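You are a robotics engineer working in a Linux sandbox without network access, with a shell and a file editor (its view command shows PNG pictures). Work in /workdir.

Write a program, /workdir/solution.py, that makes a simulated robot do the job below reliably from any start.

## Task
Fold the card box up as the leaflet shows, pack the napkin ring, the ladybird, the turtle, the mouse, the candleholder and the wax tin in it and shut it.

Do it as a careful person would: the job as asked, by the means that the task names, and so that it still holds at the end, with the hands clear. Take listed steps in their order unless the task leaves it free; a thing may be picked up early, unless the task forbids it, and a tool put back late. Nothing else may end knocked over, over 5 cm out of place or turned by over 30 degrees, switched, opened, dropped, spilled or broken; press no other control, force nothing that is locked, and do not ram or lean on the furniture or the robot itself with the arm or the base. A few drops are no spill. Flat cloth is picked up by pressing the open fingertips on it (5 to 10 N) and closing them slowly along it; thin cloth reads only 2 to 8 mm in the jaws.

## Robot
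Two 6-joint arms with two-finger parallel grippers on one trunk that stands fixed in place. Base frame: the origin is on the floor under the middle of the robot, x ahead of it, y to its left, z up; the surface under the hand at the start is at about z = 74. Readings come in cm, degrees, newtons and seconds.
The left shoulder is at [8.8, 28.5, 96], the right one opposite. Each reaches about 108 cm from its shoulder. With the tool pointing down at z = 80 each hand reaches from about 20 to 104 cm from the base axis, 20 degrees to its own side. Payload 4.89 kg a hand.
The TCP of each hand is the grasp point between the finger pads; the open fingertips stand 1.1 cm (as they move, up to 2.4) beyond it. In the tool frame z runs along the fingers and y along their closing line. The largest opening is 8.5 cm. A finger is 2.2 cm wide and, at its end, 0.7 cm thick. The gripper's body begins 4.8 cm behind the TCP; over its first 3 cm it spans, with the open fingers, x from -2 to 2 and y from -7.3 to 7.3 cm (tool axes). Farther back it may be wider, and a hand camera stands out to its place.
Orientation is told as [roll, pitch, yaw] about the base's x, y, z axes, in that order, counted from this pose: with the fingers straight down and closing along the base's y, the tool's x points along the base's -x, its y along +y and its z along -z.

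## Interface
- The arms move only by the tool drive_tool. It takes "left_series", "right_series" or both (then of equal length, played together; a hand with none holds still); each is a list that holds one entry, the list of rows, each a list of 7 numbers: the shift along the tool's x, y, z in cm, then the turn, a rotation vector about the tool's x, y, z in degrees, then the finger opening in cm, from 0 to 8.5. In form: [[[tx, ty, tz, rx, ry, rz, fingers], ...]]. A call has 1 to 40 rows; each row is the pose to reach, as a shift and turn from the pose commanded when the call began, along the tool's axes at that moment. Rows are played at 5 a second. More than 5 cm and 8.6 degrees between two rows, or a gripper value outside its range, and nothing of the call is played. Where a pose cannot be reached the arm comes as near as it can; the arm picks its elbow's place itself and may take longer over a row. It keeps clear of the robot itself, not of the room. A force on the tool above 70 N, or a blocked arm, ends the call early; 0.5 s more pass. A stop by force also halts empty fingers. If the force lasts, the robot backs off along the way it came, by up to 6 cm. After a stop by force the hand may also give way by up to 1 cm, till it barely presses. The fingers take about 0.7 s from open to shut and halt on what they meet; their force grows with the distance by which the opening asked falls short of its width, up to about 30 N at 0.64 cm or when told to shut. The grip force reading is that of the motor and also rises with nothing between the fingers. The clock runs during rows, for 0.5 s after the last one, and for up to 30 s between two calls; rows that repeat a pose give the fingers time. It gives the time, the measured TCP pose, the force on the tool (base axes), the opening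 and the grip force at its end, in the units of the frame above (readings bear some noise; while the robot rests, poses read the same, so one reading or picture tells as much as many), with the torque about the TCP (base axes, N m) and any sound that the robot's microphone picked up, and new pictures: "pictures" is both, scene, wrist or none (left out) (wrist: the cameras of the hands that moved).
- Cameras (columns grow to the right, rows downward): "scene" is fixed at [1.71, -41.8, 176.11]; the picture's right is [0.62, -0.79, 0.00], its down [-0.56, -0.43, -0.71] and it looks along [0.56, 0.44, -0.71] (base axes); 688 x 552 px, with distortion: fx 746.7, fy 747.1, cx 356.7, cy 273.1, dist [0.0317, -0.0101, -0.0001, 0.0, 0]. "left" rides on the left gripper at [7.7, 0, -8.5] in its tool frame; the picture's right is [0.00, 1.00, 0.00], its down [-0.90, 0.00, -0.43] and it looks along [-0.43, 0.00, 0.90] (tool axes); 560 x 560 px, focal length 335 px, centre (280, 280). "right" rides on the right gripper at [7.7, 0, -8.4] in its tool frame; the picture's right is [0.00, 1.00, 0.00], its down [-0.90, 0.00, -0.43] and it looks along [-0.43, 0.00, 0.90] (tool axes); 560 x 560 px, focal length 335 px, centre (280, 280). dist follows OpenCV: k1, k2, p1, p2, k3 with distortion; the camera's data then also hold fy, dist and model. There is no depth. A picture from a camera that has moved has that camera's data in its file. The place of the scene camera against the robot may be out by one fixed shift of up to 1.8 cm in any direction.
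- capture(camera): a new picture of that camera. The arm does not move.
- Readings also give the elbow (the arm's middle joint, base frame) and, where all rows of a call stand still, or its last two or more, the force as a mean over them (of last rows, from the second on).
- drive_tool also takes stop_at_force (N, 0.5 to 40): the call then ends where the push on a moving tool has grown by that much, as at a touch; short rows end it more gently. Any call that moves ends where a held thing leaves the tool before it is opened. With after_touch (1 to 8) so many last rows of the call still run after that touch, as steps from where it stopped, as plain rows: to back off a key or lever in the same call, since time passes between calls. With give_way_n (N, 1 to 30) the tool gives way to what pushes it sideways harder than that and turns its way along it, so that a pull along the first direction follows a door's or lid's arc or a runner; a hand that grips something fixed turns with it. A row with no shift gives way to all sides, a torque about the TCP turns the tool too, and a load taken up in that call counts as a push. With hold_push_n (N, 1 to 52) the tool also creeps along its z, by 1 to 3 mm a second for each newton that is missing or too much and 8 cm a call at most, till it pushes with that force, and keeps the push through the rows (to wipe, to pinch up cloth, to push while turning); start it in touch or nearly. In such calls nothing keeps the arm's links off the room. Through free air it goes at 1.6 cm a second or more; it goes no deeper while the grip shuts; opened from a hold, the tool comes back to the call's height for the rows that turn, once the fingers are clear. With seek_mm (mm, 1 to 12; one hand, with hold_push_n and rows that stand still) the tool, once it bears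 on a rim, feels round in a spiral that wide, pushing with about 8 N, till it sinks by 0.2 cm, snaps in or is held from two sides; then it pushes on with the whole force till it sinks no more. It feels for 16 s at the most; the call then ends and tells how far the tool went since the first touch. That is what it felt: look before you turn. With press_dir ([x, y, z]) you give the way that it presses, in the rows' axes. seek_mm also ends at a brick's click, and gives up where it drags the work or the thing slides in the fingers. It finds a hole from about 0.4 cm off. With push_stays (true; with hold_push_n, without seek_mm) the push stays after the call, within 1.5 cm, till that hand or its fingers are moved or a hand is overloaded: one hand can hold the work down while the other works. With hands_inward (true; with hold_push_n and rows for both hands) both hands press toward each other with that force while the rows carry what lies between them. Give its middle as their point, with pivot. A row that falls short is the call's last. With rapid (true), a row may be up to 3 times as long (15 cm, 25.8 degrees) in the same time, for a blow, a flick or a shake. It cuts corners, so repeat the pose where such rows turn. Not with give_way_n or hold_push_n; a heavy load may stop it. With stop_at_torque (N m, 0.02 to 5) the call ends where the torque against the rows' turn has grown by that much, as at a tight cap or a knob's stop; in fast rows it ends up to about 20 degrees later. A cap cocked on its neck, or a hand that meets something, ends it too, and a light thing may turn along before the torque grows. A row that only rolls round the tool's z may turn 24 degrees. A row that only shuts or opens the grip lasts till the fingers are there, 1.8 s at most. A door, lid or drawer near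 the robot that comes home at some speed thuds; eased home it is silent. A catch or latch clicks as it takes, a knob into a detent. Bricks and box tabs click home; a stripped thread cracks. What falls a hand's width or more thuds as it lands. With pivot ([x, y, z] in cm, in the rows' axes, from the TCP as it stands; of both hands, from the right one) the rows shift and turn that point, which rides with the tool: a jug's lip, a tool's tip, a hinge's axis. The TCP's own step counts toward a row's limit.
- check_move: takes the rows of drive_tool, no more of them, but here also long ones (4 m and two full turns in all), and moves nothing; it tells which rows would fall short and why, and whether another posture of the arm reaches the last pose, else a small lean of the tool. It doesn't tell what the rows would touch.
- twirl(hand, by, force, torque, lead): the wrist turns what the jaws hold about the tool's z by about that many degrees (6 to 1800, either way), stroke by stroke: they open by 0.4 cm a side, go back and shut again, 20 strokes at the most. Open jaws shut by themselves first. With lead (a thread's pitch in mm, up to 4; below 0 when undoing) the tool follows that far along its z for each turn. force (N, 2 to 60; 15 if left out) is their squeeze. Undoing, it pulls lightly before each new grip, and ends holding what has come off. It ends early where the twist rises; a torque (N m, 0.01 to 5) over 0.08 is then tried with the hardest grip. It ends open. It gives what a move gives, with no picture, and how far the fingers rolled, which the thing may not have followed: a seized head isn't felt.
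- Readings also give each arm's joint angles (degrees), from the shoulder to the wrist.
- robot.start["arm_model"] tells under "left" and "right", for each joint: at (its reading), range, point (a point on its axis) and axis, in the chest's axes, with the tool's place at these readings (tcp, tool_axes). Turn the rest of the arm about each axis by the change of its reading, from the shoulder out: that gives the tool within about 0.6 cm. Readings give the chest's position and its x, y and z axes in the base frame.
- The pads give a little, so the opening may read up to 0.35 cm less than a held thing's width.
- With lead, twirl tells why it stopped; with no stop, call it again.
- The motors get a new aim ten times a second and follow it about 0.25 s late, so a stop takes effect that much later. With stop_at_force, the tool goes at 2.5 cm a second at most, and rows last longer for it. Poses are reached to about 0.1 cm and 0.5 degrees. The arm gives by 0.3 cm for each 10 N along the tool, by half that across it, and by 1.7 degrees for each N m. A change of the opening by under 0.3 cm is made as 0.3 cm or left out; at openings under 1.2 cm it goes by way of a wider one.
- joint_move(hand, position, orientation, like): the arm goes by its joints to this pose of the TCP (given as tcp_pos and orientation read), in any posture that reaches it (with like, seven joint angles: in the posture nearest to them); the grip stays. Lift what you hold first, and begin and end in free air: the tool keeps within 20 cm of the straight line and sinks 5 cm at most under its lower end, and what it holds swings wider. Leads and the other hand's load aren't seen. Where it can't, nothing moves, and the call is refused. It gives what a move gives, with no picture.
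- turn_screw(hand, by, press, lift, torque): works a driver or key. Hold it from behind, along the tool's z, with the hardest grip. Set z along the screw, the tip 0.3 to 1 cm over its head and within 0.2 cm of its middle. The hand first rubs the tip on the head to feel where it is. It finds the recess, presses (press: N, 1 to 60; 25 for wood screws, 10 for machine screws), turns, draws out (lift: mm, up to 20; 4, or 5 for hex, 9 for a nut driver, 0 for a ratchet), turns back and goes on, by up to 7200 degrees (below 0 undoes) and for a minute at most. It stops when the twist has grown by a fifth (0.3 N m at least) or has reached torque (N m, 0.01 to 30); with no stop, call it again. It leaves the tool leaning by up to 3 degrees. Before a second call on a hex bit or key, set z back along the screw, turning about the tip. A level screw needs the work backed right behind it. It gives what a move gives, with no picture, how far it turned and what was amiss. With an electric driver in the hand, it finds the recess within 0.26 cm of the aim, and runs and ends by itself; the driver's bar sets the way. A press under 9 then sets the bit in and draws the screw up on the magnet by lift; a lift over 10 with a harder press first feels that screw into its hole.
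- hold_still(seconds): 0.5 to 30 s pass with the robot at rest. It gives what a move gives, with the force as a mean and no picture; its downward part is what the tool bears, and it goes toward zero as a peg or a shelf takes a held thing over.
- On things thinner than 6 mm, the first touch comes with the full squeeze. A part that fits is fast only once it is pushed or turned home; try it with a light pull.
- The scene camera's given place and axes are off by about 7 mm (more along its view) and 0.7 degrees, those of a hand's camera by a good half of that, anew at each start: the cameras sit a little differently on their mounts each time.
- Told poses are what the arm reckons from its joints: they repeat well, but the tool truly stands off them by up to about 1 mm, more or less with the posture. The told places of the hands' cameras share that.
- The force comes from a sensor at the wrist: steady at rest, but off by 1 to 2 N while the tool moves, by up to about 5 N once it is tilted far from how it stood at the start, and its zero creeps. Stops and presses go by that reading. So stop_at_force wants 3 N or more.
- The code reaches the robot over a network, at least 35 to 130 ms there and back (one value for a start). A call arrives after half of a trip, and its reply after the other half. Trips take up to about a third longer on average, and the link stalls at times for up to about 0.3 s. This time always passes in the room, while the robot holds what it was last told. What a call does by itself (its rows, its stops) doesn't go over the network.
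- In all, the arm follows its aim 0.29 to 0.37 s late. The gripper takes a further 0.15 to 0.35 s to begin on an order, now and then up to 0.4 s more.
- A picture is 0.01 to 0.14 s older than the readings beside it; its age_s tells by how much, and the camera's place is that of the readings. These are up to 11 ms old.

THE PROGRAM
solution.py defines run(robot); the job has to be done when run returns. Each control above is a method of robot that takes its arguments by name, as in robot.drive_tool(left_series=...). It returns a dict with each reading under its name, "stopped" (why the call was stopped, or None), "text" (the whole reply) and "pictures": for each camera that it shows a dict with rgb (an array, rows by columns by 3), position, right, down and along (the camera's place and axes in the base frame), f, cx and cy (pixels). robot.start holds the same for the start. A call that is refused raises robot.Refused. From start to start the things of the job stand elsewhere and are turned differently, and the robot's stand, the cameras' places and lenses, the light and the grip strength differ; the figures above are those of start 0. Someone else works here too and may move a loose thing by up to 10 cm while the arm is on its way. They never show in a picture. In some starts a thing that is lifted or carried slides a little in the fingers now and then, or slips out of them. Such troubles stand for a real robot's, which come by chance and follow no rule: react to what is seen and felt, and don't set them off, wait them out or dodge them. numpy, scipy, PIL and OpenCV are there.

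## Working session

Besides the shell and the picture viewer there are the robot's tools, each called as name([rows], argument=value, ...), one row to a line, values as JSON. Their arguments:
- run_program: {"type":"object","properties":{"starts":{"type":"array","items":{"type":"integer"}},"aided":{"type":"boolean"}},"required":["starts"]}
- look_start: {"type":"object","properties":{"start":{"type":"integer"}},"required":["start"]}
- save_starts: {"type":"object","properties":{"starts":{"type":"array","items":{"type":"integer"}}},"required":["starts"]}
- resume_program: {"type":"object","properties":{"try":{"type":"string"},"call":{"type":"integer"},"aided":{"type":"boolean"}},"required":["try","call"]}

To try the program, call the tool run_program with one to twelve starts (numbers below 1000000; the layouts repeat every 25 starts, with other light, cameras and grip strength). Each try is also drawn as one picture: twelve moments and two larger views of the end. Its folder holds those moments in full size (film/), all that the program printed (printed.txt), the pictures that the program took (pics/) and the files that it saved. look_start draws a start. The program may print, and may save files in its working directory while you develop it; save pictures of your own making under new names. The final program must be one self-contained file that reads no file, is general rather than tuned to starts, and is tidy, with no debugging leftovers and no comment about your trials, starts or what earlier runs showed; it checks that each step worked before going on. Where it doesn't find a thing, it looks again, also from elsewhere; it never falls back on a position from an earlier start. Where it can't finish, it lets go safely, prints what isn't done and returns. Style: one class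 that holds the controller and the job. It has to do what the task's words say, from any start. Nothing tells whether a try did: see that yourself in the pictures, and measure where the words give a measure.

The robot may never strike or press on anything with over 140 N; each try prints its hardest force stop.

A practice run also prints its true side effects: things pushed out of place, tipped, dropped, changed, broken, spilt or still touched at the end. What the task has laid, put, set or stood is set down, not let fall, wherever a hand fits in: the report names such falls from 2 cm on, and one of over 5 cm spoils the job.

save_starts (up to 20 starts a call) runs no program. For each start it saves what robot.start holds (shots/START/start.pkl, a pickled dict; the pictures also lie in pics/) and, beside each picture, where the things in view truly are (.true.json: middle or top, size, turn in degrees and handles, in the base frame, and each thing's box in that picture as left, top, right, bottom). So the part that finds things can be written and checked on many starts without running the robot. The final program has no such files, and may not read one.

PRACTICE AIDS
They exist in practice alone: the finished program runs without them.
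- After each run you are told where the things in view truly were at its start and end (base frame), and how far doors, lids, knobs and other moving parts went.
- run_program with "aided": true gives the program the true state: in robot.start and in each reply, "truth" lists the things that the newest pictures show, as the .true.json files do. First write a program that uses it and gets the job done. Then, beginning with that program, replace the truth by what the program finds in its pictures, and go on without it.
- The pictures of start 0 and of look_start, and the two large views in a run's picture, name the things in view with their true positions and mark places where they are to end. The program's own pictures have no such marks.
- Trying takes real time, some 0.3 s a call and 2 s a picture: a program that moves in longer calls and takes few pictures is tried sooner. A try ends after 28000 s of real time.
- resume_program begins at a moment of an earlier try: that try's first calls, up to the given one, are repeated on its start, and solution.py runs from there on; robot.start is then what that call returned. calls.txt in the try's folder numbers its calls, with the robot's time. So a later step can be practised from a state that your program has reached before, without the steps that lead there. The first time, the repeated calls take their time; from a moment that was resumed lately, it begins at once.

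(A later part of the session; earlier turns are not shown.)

```bash
cd /workdir && cat src/d_plan.py src/e_fold.py
```

```text
    # ------------------------------------------------------------------ bringing the box within reach

    def thing_points(self, names):
        """Points that fill the footprints of things."""
        disc = np.array([radius * unit(angle) for radius in (0.5, 0.3, 0.1) for angle in range(0, 360, 20)])
        return np.vstack([np.zeros((0, 2))] + [to_world(self.things[name], disc * THINGS[name]["size"])
                                               for name in names])

    def box_points(self):
        """Points along the edges of all panels."""
        return np.vstack([np.linspace(a, b, int(np.linalg.norm(b - a) * 2) + 2)
                          for face in self.faces(self.frames(self.box, self.fold))
                          for a, b in zip(face, np.roll(face, -1, 0))])

    @staticmethod
    def zone_gaps(rectangles, boxes, points):
        """The least distance of each point from the rectangles, with the box at any of the places."""
        local = np.array([to_local(box, points) for box in boxes])
        return np.min([gap(local - [0, (first + last) / 2], half, (last - first) / 2)
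                       for half, first, last in rectangles], axis=(0, 1))

    def in_way(self, rectangles, boxes):
        return {name for name in self.things.keys() - self.packed
                if self.zone_gaps(rectangles, boxes, self.thing_points([name])).min() < 0.2}

    def suits(self, stage, box, spare=0.0):
        """Whether a stage can be worked with the box at this place."""
        needs = STAGES[stage]
        return (abs(box[2]) < 7
                and self.inside_table(to_world(box, needs["rests"])).min() > spare
                and abs(self.inside_table(to_world(box, needs["brink"]))) > 1 + spare
                and all(self.reaches(hand, self.at(*key, box=box), spare) for hand, *key in needs["keys"])
                and np.all(self.zone_gaps(needs["clear"], [box], self.clutter) > spare))

    def choose_station(self, stage):
        """A place near the table's front edge that suits a stage and has the fewest things in the way."""
        edge = self.outline[:, 0].min()
        places = [np.array([edge + inset, y, 0]) for inset in (10.7, 10.0, 9.3) for y in range(-4, 29)]
        places = [box for box in places if self.suits(stage, box, 0.8)]
        if not places:
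            raise RuntimeError("there is no room to work on the box")
        return min(places, key=lambda box: 10 * len(self.in_way(STAGES[stage]["clear"], [box]))
                   + 0.1 * abs(box[1] - 10) - 0.5 * box[0])

    def plan_route(self, stage, goal):
        """Places for the box, close together, on a way to the goal that sweeps past other things."""
        def sweep(*marks):
            return np.vstack([np.linspace(a, b, int(np.linalg.norm((b - a) * [1, 1, 0.55]) / 1.2) + 2)
                              for a, b in zip(marks, marks[1:])])

        def cost(route):
            bumps = np.clip(0.5 - self.zone_gaps(body, route, clutter), 0, None).sum()
            overhang = max(0, 8 - self.inside_table(route[:, :2]).min())
            return 100 * (bumps + overhang) + 25 * len(self.in_way(body, route)) + len(route)

        body = STAGES[stage]["body"]
        clutter = self.clutter[np.linalg.norm(self.clutter - (self.box + goal)[:2] / 2, axis=1) < 42]
        detours = [np.array([x, y, yaw]) for x in np.linspace(self.box[0], goal[0], 4)
                   for y in np.arange(min(self.box[1], goal[1]), max(self.box[1], goal[1]) + 9, 3)
                   for yaw in np.linspace(self.box[2], goal[2], 3)]
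        return min([sweep(self.box, goal)] + [sweep(self.box, via, goal) for via in detours], key=cost)

    def drag(self, route):
        """Slides the box along a route under the fingertips of both hands."""
        def borne(spot):
            return min(self.inside_table(to_world(box, spot)) for box in route) > 2.5

        walled = max(self.fold["near side"], self.fold["far side"]) > 30
        spots = {"left": next(filter(borne, [(u, v) for v in (25, 20, 16, 11) for u in (0, 5, -5)]), None),
                 "right": (0, 3) if walled else (0, -7)}
        if spots["left"] is None:
            raise RuntimeError("the lid has no table under it")
        if self.packed:
            del spots["right"]
        tracks, contacts = {}, {}
        for hand, spot in spots.items():
            lean = (0, 10) if hand == "left" else (0, -35 if walled else -15)
            tracks[hand] = np.array([np.r_[to_world(box, spot), self.table + CARD] for box in route])
            lean = max((self.leaned(hand, posed(tip, lean=lean), 1.5)[4:6] for tip in tracks[hand]),
                       key=np.linalg.norm)
            contacts[hand] = self.approach(hand, posed(tracks[hand][0], lean=lean), 14)
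        for hand, contact in contacts.items():
            self.press(hand, contact, 18)
        self.play({hand: [shifted(self.aim[hand], tip - track[0]) for tip in track[1:]]
                   for hand, track in tracks.items()}, step=0.8)
        self.box = route[-1].copy()
        self.play({hand: [self.raised(hand, self.aim[hand], 3)] for hand in tracks}, step=1)

    def take_station(self, stage):
        """Gets the box to where a stage can be worked, with nothing in the way."""
        needs = STAGES[stage]
        for _ in range(6):
            self.survey()
            if self.suits(stage, self.box) and not self.in_way(needs["clear"], [self.box]):
                self.stage = stage
                return
            goal = self.choose_station(stage)
            route = self.plan_route(stage, goal)
            zones = [(needs["body"], route), (needs["clear"], [goal])]
            blocking = set().union(*(self.in_way(*zone) for zone in zones))
            for name in sorted(blocking, key=lambda name: self.things[name][1]):
                self.set_aside(name, zones + [(STAGES["lid"]["clear"], [np.r_[goal[0], 10, 0]])])
            if not blocking:
                self.drag(route)
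        raise RuntimeError("the box does not get to a place where it can be worked on")

    # ------------------------------------------------------------------ folding

    def brace(self, u, v, against=(0, 0)):
        """The right hand holds the box down, leaning out of the left hand's way."""
        self.hold("right", self.at(u, v, CARD, 0, 35, -90), against=against)

    def lift_edge(self, hand, hinge, out, length, yaw, top, push=15.0):
        """Starts a flat flap rising: the back of the shut fingers takes its cut edge up by friction."""
        hinge, out = np.array(hinge, float), np.array(out, float)
        inner_face = -0.65 * np.sign(out @ unit(yaw + 90))
        plane = np.array([self.along(*out, 0), UP])

        def spot(r, z):
            return self.at(*(hinge + out * r), z, yaw, 2, bearing(-out), across=inner_face)

        def felt():
            return plane @ self.force(hand)

        overhangs = self.inside_table(to_world(self.box, hinge + out * length)) < 0
        level, wanted = (-0.3, np.array([push, 0])) if overhangs else (0, np.array([push, 5]))
        self.travel(hand, spot(length + 0.9, 0.8), 7)
        self.tare(hand)
        bearing_on = shifted(spot(length - 0.2, level), -self.give(hand, wanted @ plane))
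        self.go(hand, spot(length + 0.8, level - 0.1), spot(length + 0.2, level - 0.1), bearing_on, step=0.3)
        for _ in range(4):
            miss = (felt() - wanted) * [1, not overhangs]
            if abs(miss[0]) < 2.5 and -3 < miss[1] < 4:
                break
            self.go(hand, *[shifted(self.aim[hand], self.give(hand, miss @ plane))] * 2)
        if felt()[0] < 0.6 * push:
            raise RuntimeError("the flap's edge is not felt")
        touching = shifted(self.aim[hand], self.give(hand, felt() @ plane))

        def arc(angle, radius):
            radial, back = unit(angle), unit(angle - 90)
            place = radius * radial + 0.15 * back - [length, -0.15]
            load = push * radial + min(angle / 3, 5) * back
            return shifted(touching, place @ plane - self.give(hand, load @ plane))

        self.go(hand, arc(0, length))
        radius, marks = length, (0, 8, 16, 26, 37, top)
        for start, end in zip(marks, marks[1:]):
            self.go(hand, *[arc(angle, radius) for angle in np.linspace(start, end, 7)[1:]])
            pushed = felt() @ unit(end)
            if pushed < 3:
                break
            radius += np.clip((pushed - push) / 30, -0.1, 0.05)
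        self.go(hand, spot(length + 0.2, length * np.sin(np.radians(end))), spot(length + 1.6, 2), step=1)
        if end < top:
            raise RuntimeError("the flap slipped off the fingers")

    def crease(self, hand, hinge, out, length, yaw, top):
        """Takes a started flap over to the angle top and holds it there; it springs back to about 0.58 of it."""
        hinge, out = np.array(hinge, float), np.array(out, float)

        def spot(r, z):
            return self.at(*(hinge + out * r), z, yaw)

        def arc(angle):
            radial, back = unit(angle), unit(angle - 90)
            if angle <= 90:
                r, z = length * radial + 0.15 * back + [0, 0.15]
                return spot(r + np.interp(angle, [20, 60], [0.9, 1.0]),
                            max(0.15, z - np.interp(angle, [20, 60], [1.5, 1.9])))
            depth = length - np.interp(angle, [90, 130], [1.9, 0.9])
            return spot(*(depth * radial + max(0, 0.75 * back[0] - back[1]) * back + [0.45, 0.15]))

        self.go(hand, spot(length + 1.9, 2), spot(length + 1.9, 0.15), step=2)
        self.go(hand, *map(arc, np.arange(20, top, 4)), arc(top), step=0.5)
        self.wait(4)
        self.go(hand, *map(arc, np.linspace(top, 80, 6)), spot(2.5, length + 3))

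    def fold_flap(self, name, spot, hold, top, rest):
        """Stands a side, a wing or the lid's flap up with the left hand, working at spot on its hinge."""
        _, _, out, corners = PANELS[name]
        length = max(np.subtract(corners, spot) @ out) - 0.02
        yaw = -90 if out[0] else 0
        look = partial(self.inspect, "left", 0, min(spot[1], 21) + 3.5, -90)
        self.brace(*hold, against=np.multiply(out, -5))
        look({name: self.fold[name]})
        if self.fold[name] < 35:
            self.lift_edge("left", spot, out, length, yaw, 48 if length > 4.5 else 56)
            self.fold[name] = 0.0
        else:
            self.travel("left", self.at(*np.add(spot, np.multiply(out, length + 1.9)), 3, yaw), 7)
        self.crease("left", spot, out, length, yaw, top)
        self.fold[name] = rest
        ears = {name.replace("side", end): -30 for end in ("front ear", "back ear") if "side" in name}
        self.fold.update(ears)
        look({name: rest, **ears})
        if self.fold[name] < rest - 9:
            raise RuntimeError(f"the {name} stands at only {self.fold[name]:.0f} degrees")

    def swing_ear(self, hand, name):
        """Pushes an ear round into the box with the side of the shut fingers."""
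        su, sv = SIDES[name.split()[0]], PANELS[name][2][1]
        hinge = np.array([9.15 * su, 8.32 * sv])
        lean = self.leaned(hand, self.at(*(hinge + [4.2 * su, 3 * sv]), 7))[4:6]
        axes = spin(-UP * self.box[2]) @ attitude(posed(UP, self.box[2], lean))
        corners = np.array([(x * a, y * b, -back) for a in (-1, 1) for b in (-1, 1) for x, y, back in (
            (1.1, 0.65, 0), (1.1, 0.65, 3.6), (0.75, 1.3, 1), (0.75, 1.3, 3.6))]) @ axes[:2].T

        def arc(angle, z=1.0):
            c, s = unit(angle)
            radial, normal = np.array([-su * s, sv * c]), np.array([su * c, sv * s])
            centre = hinge + 3.4 * radial + (0.15 + max(-corners @ normal)) * normal
            return posed(np.r_[to_world(self.box, centre), self.table + z], self.box[2], lean)

        self.travel(hand, arc(-58), 7)
        self.go(hand, *map(arc, np.linspace(-58, 157, 20)), *[arc(157)] * 16)
        self.go(hand, *map(arc, np.linspace(157, 65, 6)), arc(65, 7))
        self.fold[name] = 88.0

    def fold_ears(self, end):
        """Folds both back ears with the left hand or both front ears with the right."""
        names = [f"{side} {end} ear" for side in SIDES]
        if end == "back":
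            hand, look = "left", partial(self.inspect, "left", 0, 6, -90)
            self.brace(0, -5)
        else:
            hand, look = "right", partial(self.inspect, "right", 3, -9, 0)
            self.hold_for_front()
        look({name: self.fold[name] for name in names})
        for name in names:
            if self.fold[name] < 65:
                self.swing_ear(hand, name)
        look({name: self.fold[name] for name in names})
        if min(self.fold[name] for name in names) < 65:
            raise RuntimeError(f"a {end} ear still stands out")

    def hold_for_front(self):
        self.travel("right", self.leaned("right", self.at(0, -17, 14)))
        self.hold("left", self.at(0, 5, CARD, -90, 20, 90, jaw=2), against=(0, -5))

    def fold_front(self):
        """Raises the front wall, rolls the inner wall over the ears and squeezes its tabs into their slots."""
        look = partial(self.inspect, "right", 3, -11, 0)
        self.hold_for_front()
        look()
        self.lift_edge("right", (0, -13.7), (0, -1), 5.2, 0, 55, 14)
        self.fold.update(rim=14.0, inner=2.0)
        look()

        def pusher(v, z, jaw=0):
            return self.at(0, v - 8.65, z, 0, 2, 90, jaw, jaw / 2 + 0.65)

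        self.travel("right", pusher(-11.4, 2.5), 7)
        self.go("right", pusher(-11.4, 0.15), step=1)
        self.tare("right")
        for v in np.arange(-10.6, -9, 0.2):
            self.go("right", pusher(v, 0.15), step=0.3)
            if self.force("right") @ self.along(0, -1, 0) > 4:
                break
        else:
            raise RuntimeError("the front wall's edge is not felt")
        rising = [(v + 9.88 - r * c, max(0.1, 0.15 + r * s - below)) for (c, s), r, below in (
            (unit(20), 9.75, 1.6), (unit(30), 9.65, 1.6), (unit(40), 9.6, 1.8), (unit(52), 9.6, 2.1),
            (unit(65), 9.6, 2.3))]
        over = [(-2.2, 7.3), (0, 7.8, 1.5), (2, 7.6, 3), (3.3, 6.8, 4.6), (4.2, 5.2, 4.6)]
        self.go("right", *[pusher(*mark) for mark in rising + over], step=0.4)

        # The outer finger backs the front wall while the inner one rolls the inner wall down.
        for angle, down, outer in ((10, 7, -9.3), (25, 9, -9.0), (40, 9, -8.85), (52, 8, -8.85),
                                   (62, 6, -8.85), (70, 2, -8.85)):
            c, s = unit(angle)
            inner = -7.96 + 4 * c + 0.15 * s
            pose = self.at(0, (inner + outer) / 2, 4.97 - 4 * s + 0.15 * c, jaw=inner - outer)
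            self.go("right", shifted(pose, -self.give("right", UP * down)), step=0.3)
        self.sounds = ""
        for jaw, z in ((1.8, 1.3), (1.3, 1.5), (0.9, 1.3)):
            self.go("right", *[opened(self.at(0, -8.3, z, jaw=1.2), jaw)] * 4)
        clicks = self.sounds.count("click")
        self.grip("right", 3)
        self.go("right", self.at(0, -8.3, 8, jaw=3))
        self.fold.update(front=90.0, rim=82.0, inner=97.0)
        self.inspect("right", 3, -3, 0, {"front": 90})
        if self.fold["front"] < 80:
            raise RuntimeError(f"the front wall does not stay up ({clicks} tabs heard)")

    def hold_front_wall(self):
        self.hold("right", self.at(0, -7.9, WALL - 0.15, 0, 40, -90), 15)

    def raise_back(self):
        """Takes the lid by its flap and swings it up about the back wall's hinge, creasing that."""
        look = partial(self.inspect, "left", 0, 16, -90, height=27)
        self.hold_front_wall()
        look({"back": self.fold["back"]})
        flap = self.fold["flap"]

        def pinch(angle, jaw, off=0.0):
            v, z = to_world((8.65, 0.15, angle), [21.11, 0] + (2.2 + off) * unit(flap))
            return opened(self.at(0, v, z, 0, angle + flap - 90, -90), jaw)

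        start = self.fold["back"] + self.fold["lid"]
        if start < 15:
            self.travel("left", pinch(start, 2.5, 5), 12)
            self.go("left", pinch(start, 2.5), step=2)
            self.grip("left", 0)
            self.go("left", *[pinch(angle, 0) for angle in np.linspace(start, 70, 18)])
            self.wait(2)
            self.go("left", *[pinch(angle, 0) for angle in np.linspace(70, 28, 8)])
            self.grip("left", 3)
            self.go("left", pinch(28, 3, 6))
            self.fold["back"] = 22.0
            look({"back": 22})
        if self.fold["back"] + self.fold["lid"] < 15:
            raise RuntimeError("the back wall does not stay up")

    def shut_lid(self):
        """The left hand brings the lid over and backs the back wall; the right tucks the flap in."""
        jaw = 7.0
        self.hold_front_wall()
        self.inspect("left", 0, 16, -90, height=27)
        flap = self.fold["flap"]

        def under(angle):
            """One finger under the lid; it slides toward the hinge as the hand opens."""
            width = np.interp(angle, [58, 85], [0, jaw])
            back = min(angle - np.interp(angle, [20, 70], [0, 8]), 90)
            reach = np.interp(angle, [55, 98, 140], [13.7, 6.3, 6.6])
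            clear = 0.15 + 0.33 * abs(unit(-48) @ unit(angle - 90))
            v, z = [8.65, 0.15] + 4.82 * unit(back) + reach * unit(angle) + clear * unit(angle - 90)
            return self.at(0, v, z, 0, 48, 90, width, -width / 2 - 0.33)

        def astride(angle):
            """One finger on the lid, the other behind the back wall."""
            c, s = unit(angle)
            lean = 180 - angle + np.degrees(np.arcsin((0.15 - 0.15 * s - 0.97 * c) / jaw))
            return self.at(0, 8.8, 4.0, 0, lean, 90, jaw, jaw / 2)

        def tuck(angle, fold, depth=2.8, off=0.0):
            """The right fingertip on the flap's outer face."""
            v, z = ([8.65, 4.97] + 16.29 * unit(angle) + depth * unit(angle + fold)
                    + (0.15 + off) * unit(angle + fold - 90))
            return self.at(0, v, z, 0, 40, -90, across=0.45)

        self.travel("left", self.at(0, 35, 8, 0, 48, 90), 19)
        self.go("left", self.at(0, 32, 1.5, 0, 48, 90), self.at(0, 26.5, 1.5, 0, 48, 90))
        self.go("left", *map(under, np.linspace(10, 138, 43)[1:]), astride(142), astride(145))
        self.fold.update(back=90.0, lid=55.0)
        self.go("right", shifted(self.aim["right"], UP), self.at(0, -16, 9, 0, 40, -90))
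        self.go("left", *map(astride, np.linspace(145, 162, 6)))
        self.go("right", self.at(0, -14, 13, 0, 40, -90), tuck(162, flap, off=1.5))
        self.go("right", *[tuck(162, fold) for fold in np.linspace(flap, 110, 14)])
        for angle, fold, depth in ((165, 107, 2.8), (167, 104, 2.7), (170, 100, 1.9), (173, 97, 1.1)):
            self.play({"left": [astride(angle)], "right": [tuck(angle, fold, depth)]}, step=0.25, swing=1)
        self.go("right", self.at(0, -11, 7, 0, 40, -90), step=1)
        self.go("left", astride(176), astride(179), swing=1)
        self.go("right", self.at(0, -10, 9, 0, 40, -90), self.at(0, -7.2, 7, 0, 40, -90))
        self.go("right", self.at(0, -7.2, 5.0, 0, 40, -90), step=0.2)
        self.go("left", self.at(0, 9.8, 4.5, 0, 15, 90, jaw, jaw / 2), self.at(0, 14, 20, jaw=jaw))
        self.go("right", shifted(self.aim["right"], UP))
        self.fold.update(back=88.0, lid=92.0, flap=87.0)
        self.check_shut()

    def check_shut(self):
        views = []
        for hand, other, pose in (("left", "right", (0, 4, 24, -90)), ("right", "left", (8, -2, 24, 0))):
            self.park(other)
            views.append(self.view_from(hand, self.at(*pose, jaw=OPEN)))
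        self.guess_fold(views, "lid", [92, *range(0, 90, 6)])
        self.guess_fold(views, "flap", [87, 60])
        self.fit_box(views, unsure=["lid"])
        if self.fold["back"] + self.fold["lid"] < 175:
            raise RuntimeError("the lid does not stay shut")
```

```bash
cd /workdir && cat src/f_pack.py src/g_job.py src/dev.py mk L offline.py
```

```text
    # ------------------------------------------------------------------ handling the things

    def floor_under(self, place):
        """The height over the table of what a thing stands on."""
        return CARD if gap(to_local(self.box, place[:2]), 9.2, 8.7) < 0 else 0.0

    def obstacles(self, name):
        """Plane points of the low things other than this one, and of the box's standing panels."""
        walls = self.box_points()
        low = np.vstack([self.clutter, self.thing_points(self.things.keys() - {name})])
        return low, walls[walls[:, 2] > self.table + 3, :2]

    @staticmethod
    def finger_room(place, jaw, low, walls):
        """The room left round the fingers when they stand at place (x, y, yaw) with this opening."""
        return min(gap(to_local(place, low), 1.1, jaw / 2 + 1.2).min(initial=9),
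                   gap(to_local(place, walls), 1.5, jaw / 2 + 2.2).min(initial=9))

    def clear_of_tall(self, pose):
        """Whether the hand's body and camera keep off the table and off the leaflets, which lean away."""
        parts = np.array([(0, 7.3, -5), (0, -7.3, -5), (9.5, 2.5, -8.4), (9.5, -2.5, -8.4), (-5.5, 0, -10)])
        parts = pose[:3] + parts @ attitude(pose).T - UP * self.table
        feet = parts[:, :2] - np.outer(parts[:, 2], [0.45, 0])
        return parts[:, 2].min() > 5.5 and np.linalg.norm(self.tall[:, None] - feet, axis=2).min(initial=9) > 1.5

    def plan_grasp(self, name, square):
        """The best hand and pose to take a thing, and its width in the jaws; None if there is none.

        A square grasp, as packing needs, is across the thing's width with the right hand upright.
        """
        thing, place = THINGS[name], self.things[name]
        period = {"oval": 180, "hexagon": 60}.get(thing["shape"], 15)
        low, walls = self.obstacles(name)
        options = []
        for hand in ["right"] if square else HANDS:
            for yaw in place[2] + np.arange(-360, 361, 15):
                skew = wrap(yaw - place[2], period)
                span = np.hypot(*(unit(skew)[::-1] * thing["size"]))
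                room = self.finger_room(np.r_[place[:2], yaw], span + 0.7, low, walls)
                if room < 0 or (square and abs(skew) > 1):
                    continue
                way = unit(yaw) * np.sign(unit(yaw) @ (self.shoulder(hand)[:2] - place[:2]))
                jaw = min(span + 0.7 + 2 * np.clip(room - 0.3, 0, 0.8), OPEN)
                for lean in [0] if square else range(0, 46, 3):
                    sine = np.sin(np.radians(lean))
                    tip = np.r_[place[:2] - way * sine, self.table + self.floor_under(place) + 0.45 + 0.8 * sine]
                    pose = opened(posed(tip, yaw, way * lean, span), jaw)
                    if self.reaches(hand, pose, 0.4) and self.clear_of_tall(pose):
                        cost = abs(skew) / 15 + lean / 10 + 4 * max(0, 1.2 - room) + (hand == "left")
                        options.append((cost + abs(yaw - self.aim[hand][3]) / 200, hand, pose, span))
                        break
        return min(options, key=lambda option: option[0])[1:] if options else None

    def pick(self, name, square):
        """Looks at a thing from just over it and takes it. Gives the hand, or None if it can't be taken so."""
        period = {"oval": 180, "hexagon": 60}.get(THINGS[name]["shape"], 1)
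        settled = False
        for _ in range(5):
            grasp = self.plan_grasp(name, square)
            if grasp is None:
                return None
            if settled:
                break
            hand, pose, _ = grasp
            other = HANDS[hand == "left"]
            if np.linalg.norm(self.aim[other][:2] - pose[:2]) < 40:
                self.park(other)
            view = self.view_from(hand, shifted(pose, -11 * attitude(pose)[:, 2]), 11)
            before = self.things[name]
            score, place = self.find(name, view, before, 3.0, self.floor_under(before))
            if score < 0.5:
                raise RuntimeError(f"the {name} is not where it was")
            self.things[name] = place
            settled = np.linalg.norm(place[:2] - before[:2]) < 1 and abs(wrap(place[2] - before[2], period)) < 13
        hand, pose, span = grasp
        self.travel(hand, shifted(pose, -6 * attitude(pose)[:, 2]), 7)
        self.go(hand, self.aim[hand])
        if self.go(hand, pose, step=0.5, guard=6):
            raise RuntimeError(f"the fingers met something on the way to the {name}")
        width = self.grip(hand, 0)
        if abs(width - span) > (1.0 if square else 2.2):
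            raise RuntimeError(f"the {name} is not properly in the fingers")
        self.carried = hand, self.aim[hand].copy()
        return hand

    def carry(self, hand, goal):
        """Carries what the hand holds low over the table, higher over walls, and sets it down at the goal."""
        start, rest = self.aim[hand], self.carried[1][2]
        steps = int(np.linalg.norm(goal[:2] - start[:2]) + abs(goal[3] - start[3]) / 7) + 2
        path = np.linspace(start, goal, steps)
        hurdles = np.vstack([self.box_points() - UP * self.table, np.c_[self.clutter, np.full(len(self.clutter), 4)]])
        tips = np.array([fingertip(pose)[:2] for pose in path])
        near = np.linalg.norm(tips[:, None] - hurdles[:, :2], axis=2) < 5.5
        heights = np.where(near, hurdles[:, 2], 2.1).max(1).clip(2.1) + 1.0
        heights = (heights - 1.5 * np.linalg.norm(tips[:, None] - tips, axis=2)).max(1)
        path[:, 2] = rest + heights
        self.go(hand, *[self.leaned(hand, pose) for pose in path], step=1.5)
        if self.reply[hand + "_width"] < 1.5:
            raise RuntimeError("the thing has slipped out")
        if (self.go(hand, shifted(goal, 1.2 * UP), step=0.5, guard=5)
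                or (self.go(hand, shifted(goal, -0.6 * UP), step=0.12, guard=3.5)
                    and self.aim[hand][2] > goal[2] + 1.0)):
            raise RuntimeError("the thing met something on its way down")
        self.release(hand)

    def release(self, hand):
        self.carried = None
        self.grip(hand, self.reply[hand + "_width"] + 0.75)
        self.go(hand, self.leaned(hand, shifted(self.aim[hand], -7 * attitude(self.aim[hand])[:, 2])), step=2)

    def moved_grasp(self, hand, name, place):
        """The pose that has the held thing at place (x, y, yaw)."""
        pose, was = self.aim[hand], self.things[name]
        turn = place[2] - was[2]
        rise = self.floor_under(place) - self.floor_under(was)
        return np.r_[to_world(place, to_local(was, pose[:2])), pose[2] + rise, pose[3] + turn,
                     to_world((0, 0, turn), pose[4:6]), pose[6]]

    def set_aside(self, name, zones):
        """Moves a thing to a free spot outside the zones where the right hand can take it squarely."""
        spots = self.grid(0, 1.0, (self.outline[:, 0].min(), -50), (95, 10))[..., :2].reshape(-1, 2)
        low, _ = self.obstacles(name)
        margin = np.min([np.linalg.norm(spots[:, None] - low, axis=2).min(1, initial=9) - 5.5,
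                         self.inside_table(spots) - 4.5,
                         87 - np.linalg.norm(spots - self.shoulder("right")[:2], axis=1),
                         *[self.zone_gaps(*zone, spots) - 3.8 for zone in zones]], axis=0)
        spot = spots[np.argmax(np.minimum(margin, 0) - 0.02 * np.linalg.norm(spots - self.things[name][:2], axis=1))]
        hand = self.pick(name, square=False)
        if hand is None:
            raise RuntimeError(f"the {name} can't be taken")
        places = [np.r_[spot, self.things[name][2] + turn] for turn in sorted(range(-90, 91, 15), key=abs)]
        place = next((p for p in places if self.reaches(hand, self.moved_grasp(hand, name, p))), places[0])
        self.carry(hand, self.leaned(hand, self.moved_grasp(hand, name, place)))
        self.things[name] = place

    def choose_slot(self, name):
        """The thing's own place in the box, or the nearest one that the packed things leave free."""
        length, width = THINGS[name]["size"]
        u, v, yaw = THINGS[name]["slot"]
        others = to_local(self.box, self.thing_points([
            other for other, place in self.things.items() if other != name and self.floor_under(place)]))

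        def cost(slot):
            half = np.array([length, width] if slot[2] == 0 else [width, length]) / 2
            fingers = np.array([1.5, width / 2 + 2.6] if slot[2] == 0 else [width / 2 + 2.6, 1.5])
            offset = np.abs(np.subtract(slot[:2], (0, 0.2)))
            local = to_local(slot, others)
            room = min(*([8.1, 7.3] - offset - half), *([9.0, 8.0] - offset - fingers),
                       gap(local, (length - width) / 2, 0).min(initial=9) - width / 2 - 0.2,
                       gap(local, 1.1, width / 2 + 1.3).min(initial=9))
            return 20 * max(0, 0.2 - room) + np.hypot(slot[0] - u, slot[1] - v) + (slot[2] != yaw)

        return min((np.array([u + du, v + dv, turn]) for du in np.arange(-12, 12, 0.3)
                    for dv in np.arange(-9, 9, 0.3) for turn in (0, 90) if max(abs(u + du), abs(v + dv)) < 6.5),
                   key=cost)

    def review_contents(self, names):
        """Looks into the box and notes which of these things lie in it."""
        view = self.inspect("right", 4, 0, 0, height=19)
        for name in names:
            score, place = self.find(name, view, self.box, 8.0, CARD)
            self.packed = [other for other in self.packed if other != name]
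            if score > 0.45:
                self.things[name] = place
                self.packed.append(name)

    def pack(self, name):
        self.park("left")
        if name not in self.things:
            raise RuntimeError(f"the {name} is not seen")
        hand = self.pick(name, square=True)
        if hand is None and not self.floor_under(self.things[name]):
            self.set_aside(name, [(STAGES["lid"]["clear"], [self.box])])
            hand = self.pick(name, square=True)
        if hand:
            slot = self.choose_slot(name)
            yaw = self.box[2] + slot[2]
            turn = wrap(yaw - self.aim[hand][3], 180)
            places = [np.r_[to_world(self.box, slot[:2]), self.things[name][2] + turn + extra]
                      for extra in (0, -180, 180)]
            place = next(p for p in places if abs(self.posture(hand, self.moved_grasp(hand, name, p))[1]) < 165)
            self.carry(hand, self.leaned(hand, self.moved_grasp(hand, name, place)))
            self.things[name] = place
        self.review_contents([*self.packed, name])
        if name not in self.packed:
            raise RuntimeError(f"the {name} is not in the box")

    # ------------------------------------------------------------------ the job

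    def let_go(self):
        """Puts back what is still held and takes both hands up."""
        if self.carried:
            hand, taken = self.carried
            if self.reply[hand + "_width"] > 1.5:
                try:
                    self.carry(hand, taken)
                except RuntimeError:
                    self.release(hand)
            self.carried = None
        for hand in HANDS:
            if self.reply[hand + "_width"] > 0.15:
                self.grip(hand, self.reply[hand + "_width"] + 0.8)
        for hand in sorted(HANDS, key=lambda hand: self.force(hand)[2]):
            self.go(hand, self.raised(hand, self.aim[hand], 12), step=2)

    def steps(self):
        """The job, in order: what each step does, the stage it belongs to and how it is done."""
        steps = [("find the blank", None, self.calibrate)]
        steps += [(f"stand the {side} side up", "tray",
                   partial(self.fold_flap, side + " side", (9.15 * sign, 2.5), (-2 * sign, -2), 165, 90.0))
                  for side, sign in SIDES.items()]
        steps += [(f"fold the {end} ears in", "tray", partial(self.fold_ears, end)) for end in ("back", "front")]
        steps += [("roll the front wall over", "tray", self.fold_front)]
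        steps += [(f"stand the {side} wing up", "lid",
                   partial(self.fold_flap, side + " wing", (8.7 * sign, 23.5), (-2 * sign, 19), 160, 92.0))
                  for side, sign in SIDES.items()]
        # The flap is creased only so far that its spring will hold the lid shut.
        steps += [("stand the lid's flap up", "lid", partial(self.fold_flap, "flap", (0, 29.76), (0, 20), 103, 58.0))]
        steps += [("raise the back wall", "lid", self.raise_back)]
        steps += [(f"pack the {name}", "lid", partial(self.pack, name)) for name in THINGS]
        return steps + [("shut the lid", "lid", self.shut_lid)]

    def insist(self, what, stage, action):
        """Does a step, looking again and retrying if it goes wrong. Tells whether it was done."""
        for attempt in range(5):
            try:
                if attempt:
                    self.let_go()
                if stage and (attempt or stage != self.stage):
                    self.take_station(stage)
                action()
                return True
            except (RuntimeError, self.robot.Refused) as trouble:
                print(f"Trying to {what}: {trouble}.")
        return False

    def work(self):
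        steps = self.steps()
        while steps and self.insist(*steps[0]):
            steps.pop(0)
        try:
            self.let_go()
            for hand in HANDS:
                self.park(hand)
        except (RuntimeError, self.robot.Refused) as trouble:
            print(f"Taking the hands away: {trouble}.")
        print("Not done: " + "; ".join(step[0] for step in steps) + "." if steps else "The box is packed and shut.")


def run(robot):
    BoxPacker(robot).work()


# ---- development wrapper
import pickle, builtins, traceback, time as _t
np.set_printoptions(suppress=True, linewidth=220, precision=2)
_L = open('log.txt', 'w')
def print(*a):
    _L.write(' '.join(str(x) for x in a) + '\n'); _L.flush()
class Proxy:
    def __init__(s, r): s.r = r; s.n = 0; s.start = r.start; s.Refused = r.Refused; s.T = {}; s.truth = []; s.maxf = 0; s.note(r.start)
    def note(s, r):
        if r.get('truth'): s.truth = r['truth']
        for t in r.get('truth', []): s.T[t['name']] = t
    def __getattr__(s, k):
        def f(**kw):
            s.n += 1; r = getattr(s.r, k)(**kw); s.note(r)
            if k != 'capture':
                if r['stopped'] and 'stop_at_force' not in kw: print('   STOP', s.n, r['stopped'])
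                x = [l for l in r['text'].split('\n') if l and not l.startswith(('time', 'left_', 'right_', 'chest', 'truth', 'stopped'))]
                if x and not (r['stopped'] and 'stop_at_force' in kw): print('   TEXT', s.n, ' | '.join(x)[:260])
                F = max(np.linalg.norm(r[h + '_force']) for h in HANDS)
                if F > 48: print('   FORCE', s.n, r['left_force'], r['right_force'])
            return r
        return f
def short(n): return ''.join(w[0] for w in n.split()).upper() if ' ' in n else n
KEYS = ['aim', 'zero', 'mount', 'carried', 'table', 'outline', 'clutter', 'tall', 'box', 'fold', 'stage', 'things', 'packed', 'arms']
class Dev(BoxPacker):
    views = 0
    def tr(s):
        p = s.robot; b = p.T.get('card box')
        if not b: return ''
        a = ' '.join('%s=%.0f' % (short(t['name'][9:]), t['now']) for t in sorted(p.truth, key=lambda t: t['name']) if 'now' in t and abs(t['now']) > 0.6)
        return 'err %s | %s%s' % (np.r_[to_local(np.r_[b['centre'][:2], b['yaw']], s.box[:2]), s.box[2] - b['yaw']], a, ' TILT %s' % b['tilt'] if b['tilt'] else '')
    def head(s): return '#%d t%.0f' % (s.robot.n, s.reply['time'])
    def sorted_view(s, hand, pic):
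        v = BoxPacker.sorted_view(hand, pic); v['rgb'] = pic['rgb']; return v
    def fit_box(s, views, *a, **k):
        try: BoxPacker.fit_box(s, views, *a, **k)
        except RuntimeError:
            print('  ', s.head(), 'FIT FAILED', s.box, s.tr())
            pickle.dump(({k: getattr(s, k) for k in KEYS}, views), open('failfit%d.pkl' % s.robot.n, 'wb')); raise
        if VERBOSE or k.get('table_spread'): print('  ', s.head(), 'fit', s.box, ' '.join('%s=%.0f' % (short(n), s.fold[n]) for n in k.get('unsure', ())), 'z%.2f' % s.table if k.get('table_spread') else '', s.tr())
    def find(s, name, view, near=None, *a):
        sc, p = BoxPacker.find(s, name, view, near, *a); t = s.robot.T.get(name)
        if near is not None and (VERBOSE > 1 or sc < 0.6 or (VERBOSE and name not in s.packed)): print('  ', s.head(), 'find', name, '%.2f' % sc, p, ('err %s %.0f z%.1f tilt %s' % (p[:2] - t['centre'][:2], wrap(p[2] - t['yaw'], 180), t['centre'][2], t['tilt'])) if t else '')
        return sc, p
    def survey(s):
        BoxPacker.survey(s); print('  ', s.head(), 'survey', s.box, 'edge %.1f' % s.outline[:, 0].min(), *['%s(%.0f,%.0f)' % (n[0], *p[:2]) for n, p in s.things.items()])
        pickle.dump({k: getattr(s, k) for k in KEYS}, open('survey%d.pkl' % s.robot.n, 'wb'))
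    def drag(s, route):
        print('  ', s.head(), 'drag', route[0], route[len(route) // 2], route[-1], len(route)); BoxPacker.drag(s, route)
    def pick(s, name, square):
        h = BoxPacker.pick(s, name, square)
        if h and (VERBOSE or not square): print('  ', s.head(), 'picked', name, h, 'sq' if square else 'any', s.aim[h], 'w', s.reply[h + '_width'])
        return h
    def release(s, h):
        if VERBOSE: print('  ', s.head(), 'release', np.r_[to_local(s.box, fingertip(s.aim[h])[:2]), s.aim[h][2] - s.carried[1][2]], s.aim[h][3:6], 'w', s.reply[h + '_width'], 'F', s.reply[h + '_force'])
        BoxPacker.release(s, h)
    def drive(s, hands, rows, **o):
        r = BoxPacker.drive(s, hands, rows, **o)
        if VERBOSE > 2 or (r and 'short' in r): print('     ', s.head(), r or '', *['%s%s F%s g%.2f' % (h[0], np.r_[to_local(s.box, fingertip(s.measured(h, 0))[:2]), fingertip(s.measured(h, 0))[2] - s.table], np.round(spin(-UP * s.box[2]) @ s.force(h), 1), s.reply[h + '_width']) for h in hands], s.tr().split('|')[-1])
        return r
    def insist(s, what, stage, action):
        if s.skip and what != s.skip: return True
        s.skip = None
        if STOP and what.startswith(STOP): s.skip = 'never'; return True
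        print(s.head(), what); pickle.dump((what, {k: getattr(s, k) for k in KEYS}), open('state%d.pkl' % s.robot.n, 'wb'))
        return BoxPacker.insist(s, what, stage, action)
def run(robot):
    p = Proxy(robot); t0 = _t.time()
    if RESUME:
        what, st = pickle.load(open('/workdir/runs/%s/state%d.pkl' % RESUME, 'rb')); p.start = dict(robot.start, arm_model=st['arms']); p.n = RESUME[1]
        if 'left_tcp_pos' not in p.start or 'chest position' not in p.start: p.start = dict(robot.hold_still(seconds=0.5), arm_model=st['arms']); p.n += 1
    s = Dev(p); s.skip = None
    if RESUME: s.__dict__.update(st); s.skip = what
    try: s.work()
    except Exception: print(traceback.format_exc())
    print(s.head(), 'real %.0f' % (_t.time() - t0), s.tr())
#!/bin/bash
# ./mk            final program
# ./mk dev VERBOSE STOP [rundir call]
cd /workdir; cat src/[a-g]_*.py > solution.py
if [ "$1" = dev ]; then
  R=None; [ -n "$4" ] && R="('$4', $5)"
  printf "\nVERBOSE = ${2:-0}\nSTOP = \"${3}\"\nRESUME = $R\n" >> solution.py; cat src/dev.py >> solution.py
fi
python3 -m py_compile solution.py && wc -l solution.py
#!/bin/bash
d=$(ls -d /workdir/runs/* | tail -1); echo $d; cat $d/log.txt | cut -c1-${1:-230}
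import glob,geo,col,pickle,time,sys
exec(''.join(open(f).read() for f in sorted(glob.glob('/workdir/src/[a-g]_*.py'))))
np.set_printoptions(suppress=True,precision=2,linewidth=220)
class R: pass
def mk(k):
    r=R(); r.start=pickle.load(open('shots/%d/start.pkl'%(k%25),'rb')); return BoxPacker(r)
def draw(s,route=None,goal=None,stage='tray'):
    im=np.full((510,840,3),60,np.uint8); P=lambda p:np.round((np.asarray(p)[...,::-1]*[-1,-1]+[75,125])*6).astype(np.int32)
    cv2.fillPoly(im,[P(s.outline)],(60,110,60))
    for p in s.clutter: cv2.circle(im,tuple(P(p).tolist()),3,(200,200,200),-1)
    for p in s.tall: cv2.circle(im,tuple(P(p).tolist()),2,(255,100,0),-1)
    for p in s.thing_points(s.things): cv2.circle(im,tuple(P(p).tolist()),2,(0,255,255),-1)
    for b,c in ([(x,(120,120,160)) for x in route[::4]] if route is not None else [])+[(s.box,(0,160,255))]+([(goal,(255,255,255))] if goal is not None else []):
        for f in s.faces(s.frames(b,s.fold))[::2]: cv2.polylines(im,[P(f[:,:2])],True,c,1)
    return im
if __name__=='__main__':
    ims=[]
    for k in (0,1,2,4,5,6,9,11,12,16,20,22):
        s=mk(k); t0=time.time()
        fs=[f for f in sorted(glob.glob('runs/038_start%d/pics/*.png'%k)) if 'scene' not in f]
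        vs=[s.sorted_view('left' if 'left' in f else 'right',geo.load(f)) for f in fs]; hv=vs[2:6]
        s.search_box(hv); s.fit_box(hv,(14,8,4,3),table_spread=2.0); s.fit_box(vs[2:],table_spread=2.0); z=s.table; s.table=74; s.fit_box(vs[2:],table_spread=0.01)
        T=col.truth(k); b=T['card box']; s.find_things(hv); s.map_table(hv)
        print(k,s.box-[*b['centre'][:2],b['yaw']],'z%.2f'%z,'edge',s.outline[:,0].min(),[round(float(np.linalg.norm(s.things[n][:2]-T[n]['centre'][:2])),1) if n in s.things and n in T else n for n in THINGS],end=' ')
        g=s.choose_station('tray'); r=s.plan_route('tray',g)
        print(s.suits('tray',s.box),g,len(r),s.in_way(STAGES['tray']['body'],r)|s.in_way(STAGES['tray']['clear'],[g]),s.choose_station('lid'),'%.0fs'%(time.time()-t0))
        for n in s.things:
            if not s.plan_grasp(n,True):
                x=s.plan_grasp(n,False); print('    ',n,s.things[n],x and (x[0],x[1][3:],round(float(x[2]),1)))
        ims.append(draw(s,r,g))
    import mont; mont.mont(ims,3,0.75,'v/a.png')
```

```bash
cd /workdir && ls runs/038_start12/pics | head -30; cat geo.py col.py mont.py; python3 mont.py v/a.png 5 0.45 $(ls runs/038_start12/pics/*.png | grep -v scene)
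```

```text
000_left.json
000_left.png
000_right.json
000_right.png
000_scene.json
000_scene.png
001_left.json
001_left.png
001_right.json
001_right.png
001_scene.json
001_scene.png
002_left.json
002_left.png
002_right.json
002_right.png
003_left.json
003_left.png
004_left.json
004_left.png
007_right.json
007_right.png
008_right.json
008_right.png
010_right.json
010_right.png
import json,numpy as np,cv2
def load(p):
    c=json.load(open(p.replace('.png','.json')))
    for k in('position','right','down','along'): c[k]=np.array(c[k],float)
    c['bgr']=cv2.imread(p); c['rgb']=c['bgr'][...,::-1].copy(); return c
def ray(c,u,v):
    x=(u-c['cx'])/c['f'];y=(v-c['cy'])/c.get('fy',c['f'])
    d=c['right']*x+c['down']*y+c['along'];return d/np.linalg.norm(d)
def onz(c,u,v,z):
    d=ray(c,u,v);return c['position']+d*(z-c['position'][2])/d[2]
def tri(obs):
    A=np.zeros((3,3));b=np.zeros(3)
    for c,u,v in obs:
        d=ray(c,u,v);P=np.eye(3)-np.outer(d,d);A+=P;b+=P@c['position']
    return np.linalg.solve(A,b)
def proj(c,P):
    q=np.asarray(P,float)-c['position']
    z=q@c['along'];x=q@c['right']/z;y=q@c['down']/z
    if 'dist' in c:
        k=c['dist'];r2=x*x+y*y;s=1+k[0]*r2+k[1]*r2*r2;x=x*s;y=y*s
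    return np.stack([c['cx']+c['f']*x,c['cy']+c.get('fy',c['f'])*y],-1)
import geo,json,numpy as np,cv2,glob,pickle
def truth(k):
    T={}
    for f in glob.glob('shots/%d/pics/*.true.json'%(k%25)):
        for t in json.load(open(f))['things']: T[t['name']]=t
    return T
if __name__=='__main__':
  for k in (0,1,2,4,5,6,9,11,12,16,20,22):
    T=truth(k); b=T['card box']; out='%2d'%k
    for h in('left','right'):
        c=geo.load('runs/038_start%d/pics/001_%s.png'%(k,h)); im=cv2.GaussianBlur(c['rgb'].astype(np.float32),(0,0),1)+2
        L=np.log(im); ab=np.dstack([L[...,0]-L[...,1],L[...,2]-L[...,1],im[...,1]])[:340]
        g=ab[(ab[...,0]<-0.2)]
        ca=ab[(ab[...,0]>g[:,0].mean()+0.4)&(ab[...,1]<np.median(g[:,1])-0.08)]
        out+=' | T %s %s C %s %s'%(np.round(np.median(g,0),2),np.round(g.std(0),2),np.round(np.median(ca,0),2),np.round(ca.std(0)[:2],2))
        fl=np.median(ab[:30].reshape(-1,3),0); out+=' F %s'%np.round(fl,2)
    print(out)
  for k in range(0,25,4):
    s=pickle.load(open('shots/%d/start.pkl'%k,'rb'))
    for h in ('left','right'):
        c=s[h]; R=np.diag([-1,1,-1.]); print(k,h,np.round(R.T@(np.array(c['position'])-s[h+'_tcp_pos']),2),np.round(R.T@c['along'],3),np.round(R.T@c['right'],3),c['f'],c['cx'],c['cy'],s[h+'_tcp_pos'],s[h+'_orientation'], s['arm_model'][h]['point'][0])
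import sys,cv2,numpy as np
def mont(files,cols,scale,out,labels=None):
    ims=[cv2.imread(f) if isinstance(f,str) else f for f in files]
    ims=[cv2.resize(i,None,fx=scale,fy=scale,interpolation=cv2.INTER_AREA if scale<1 else cv2.INTER_CUBIC) for i in ims]
    h=max(i.shape[0] for i in ims);w=max(i.shape[1] for i in ims)
    rows=(len(ims)+cols-1)//cols
    M=np.zeros((rows*h,cols*w,3),np.uint8)
    for k,i in enumerate(ims):
        r,c=divmod(k,cols);M[r*h:r*h+i.shape[0],c*w:c*w+i.shape[1]]=i
        cv2.putText(M,str(labels[k] if labels else k),(c*w+5,r*h+18),0,0.6,(0,255,255),2)
    cv2.imwrite(out,M)
if __name__=='__main__':
    mont(sys.argv[4:],int(sys.argv[2]),float(sys.argv[3]),sys.argv[1],[f.split('/')[-1][:-4] for f in sys.argv[4:]])
```

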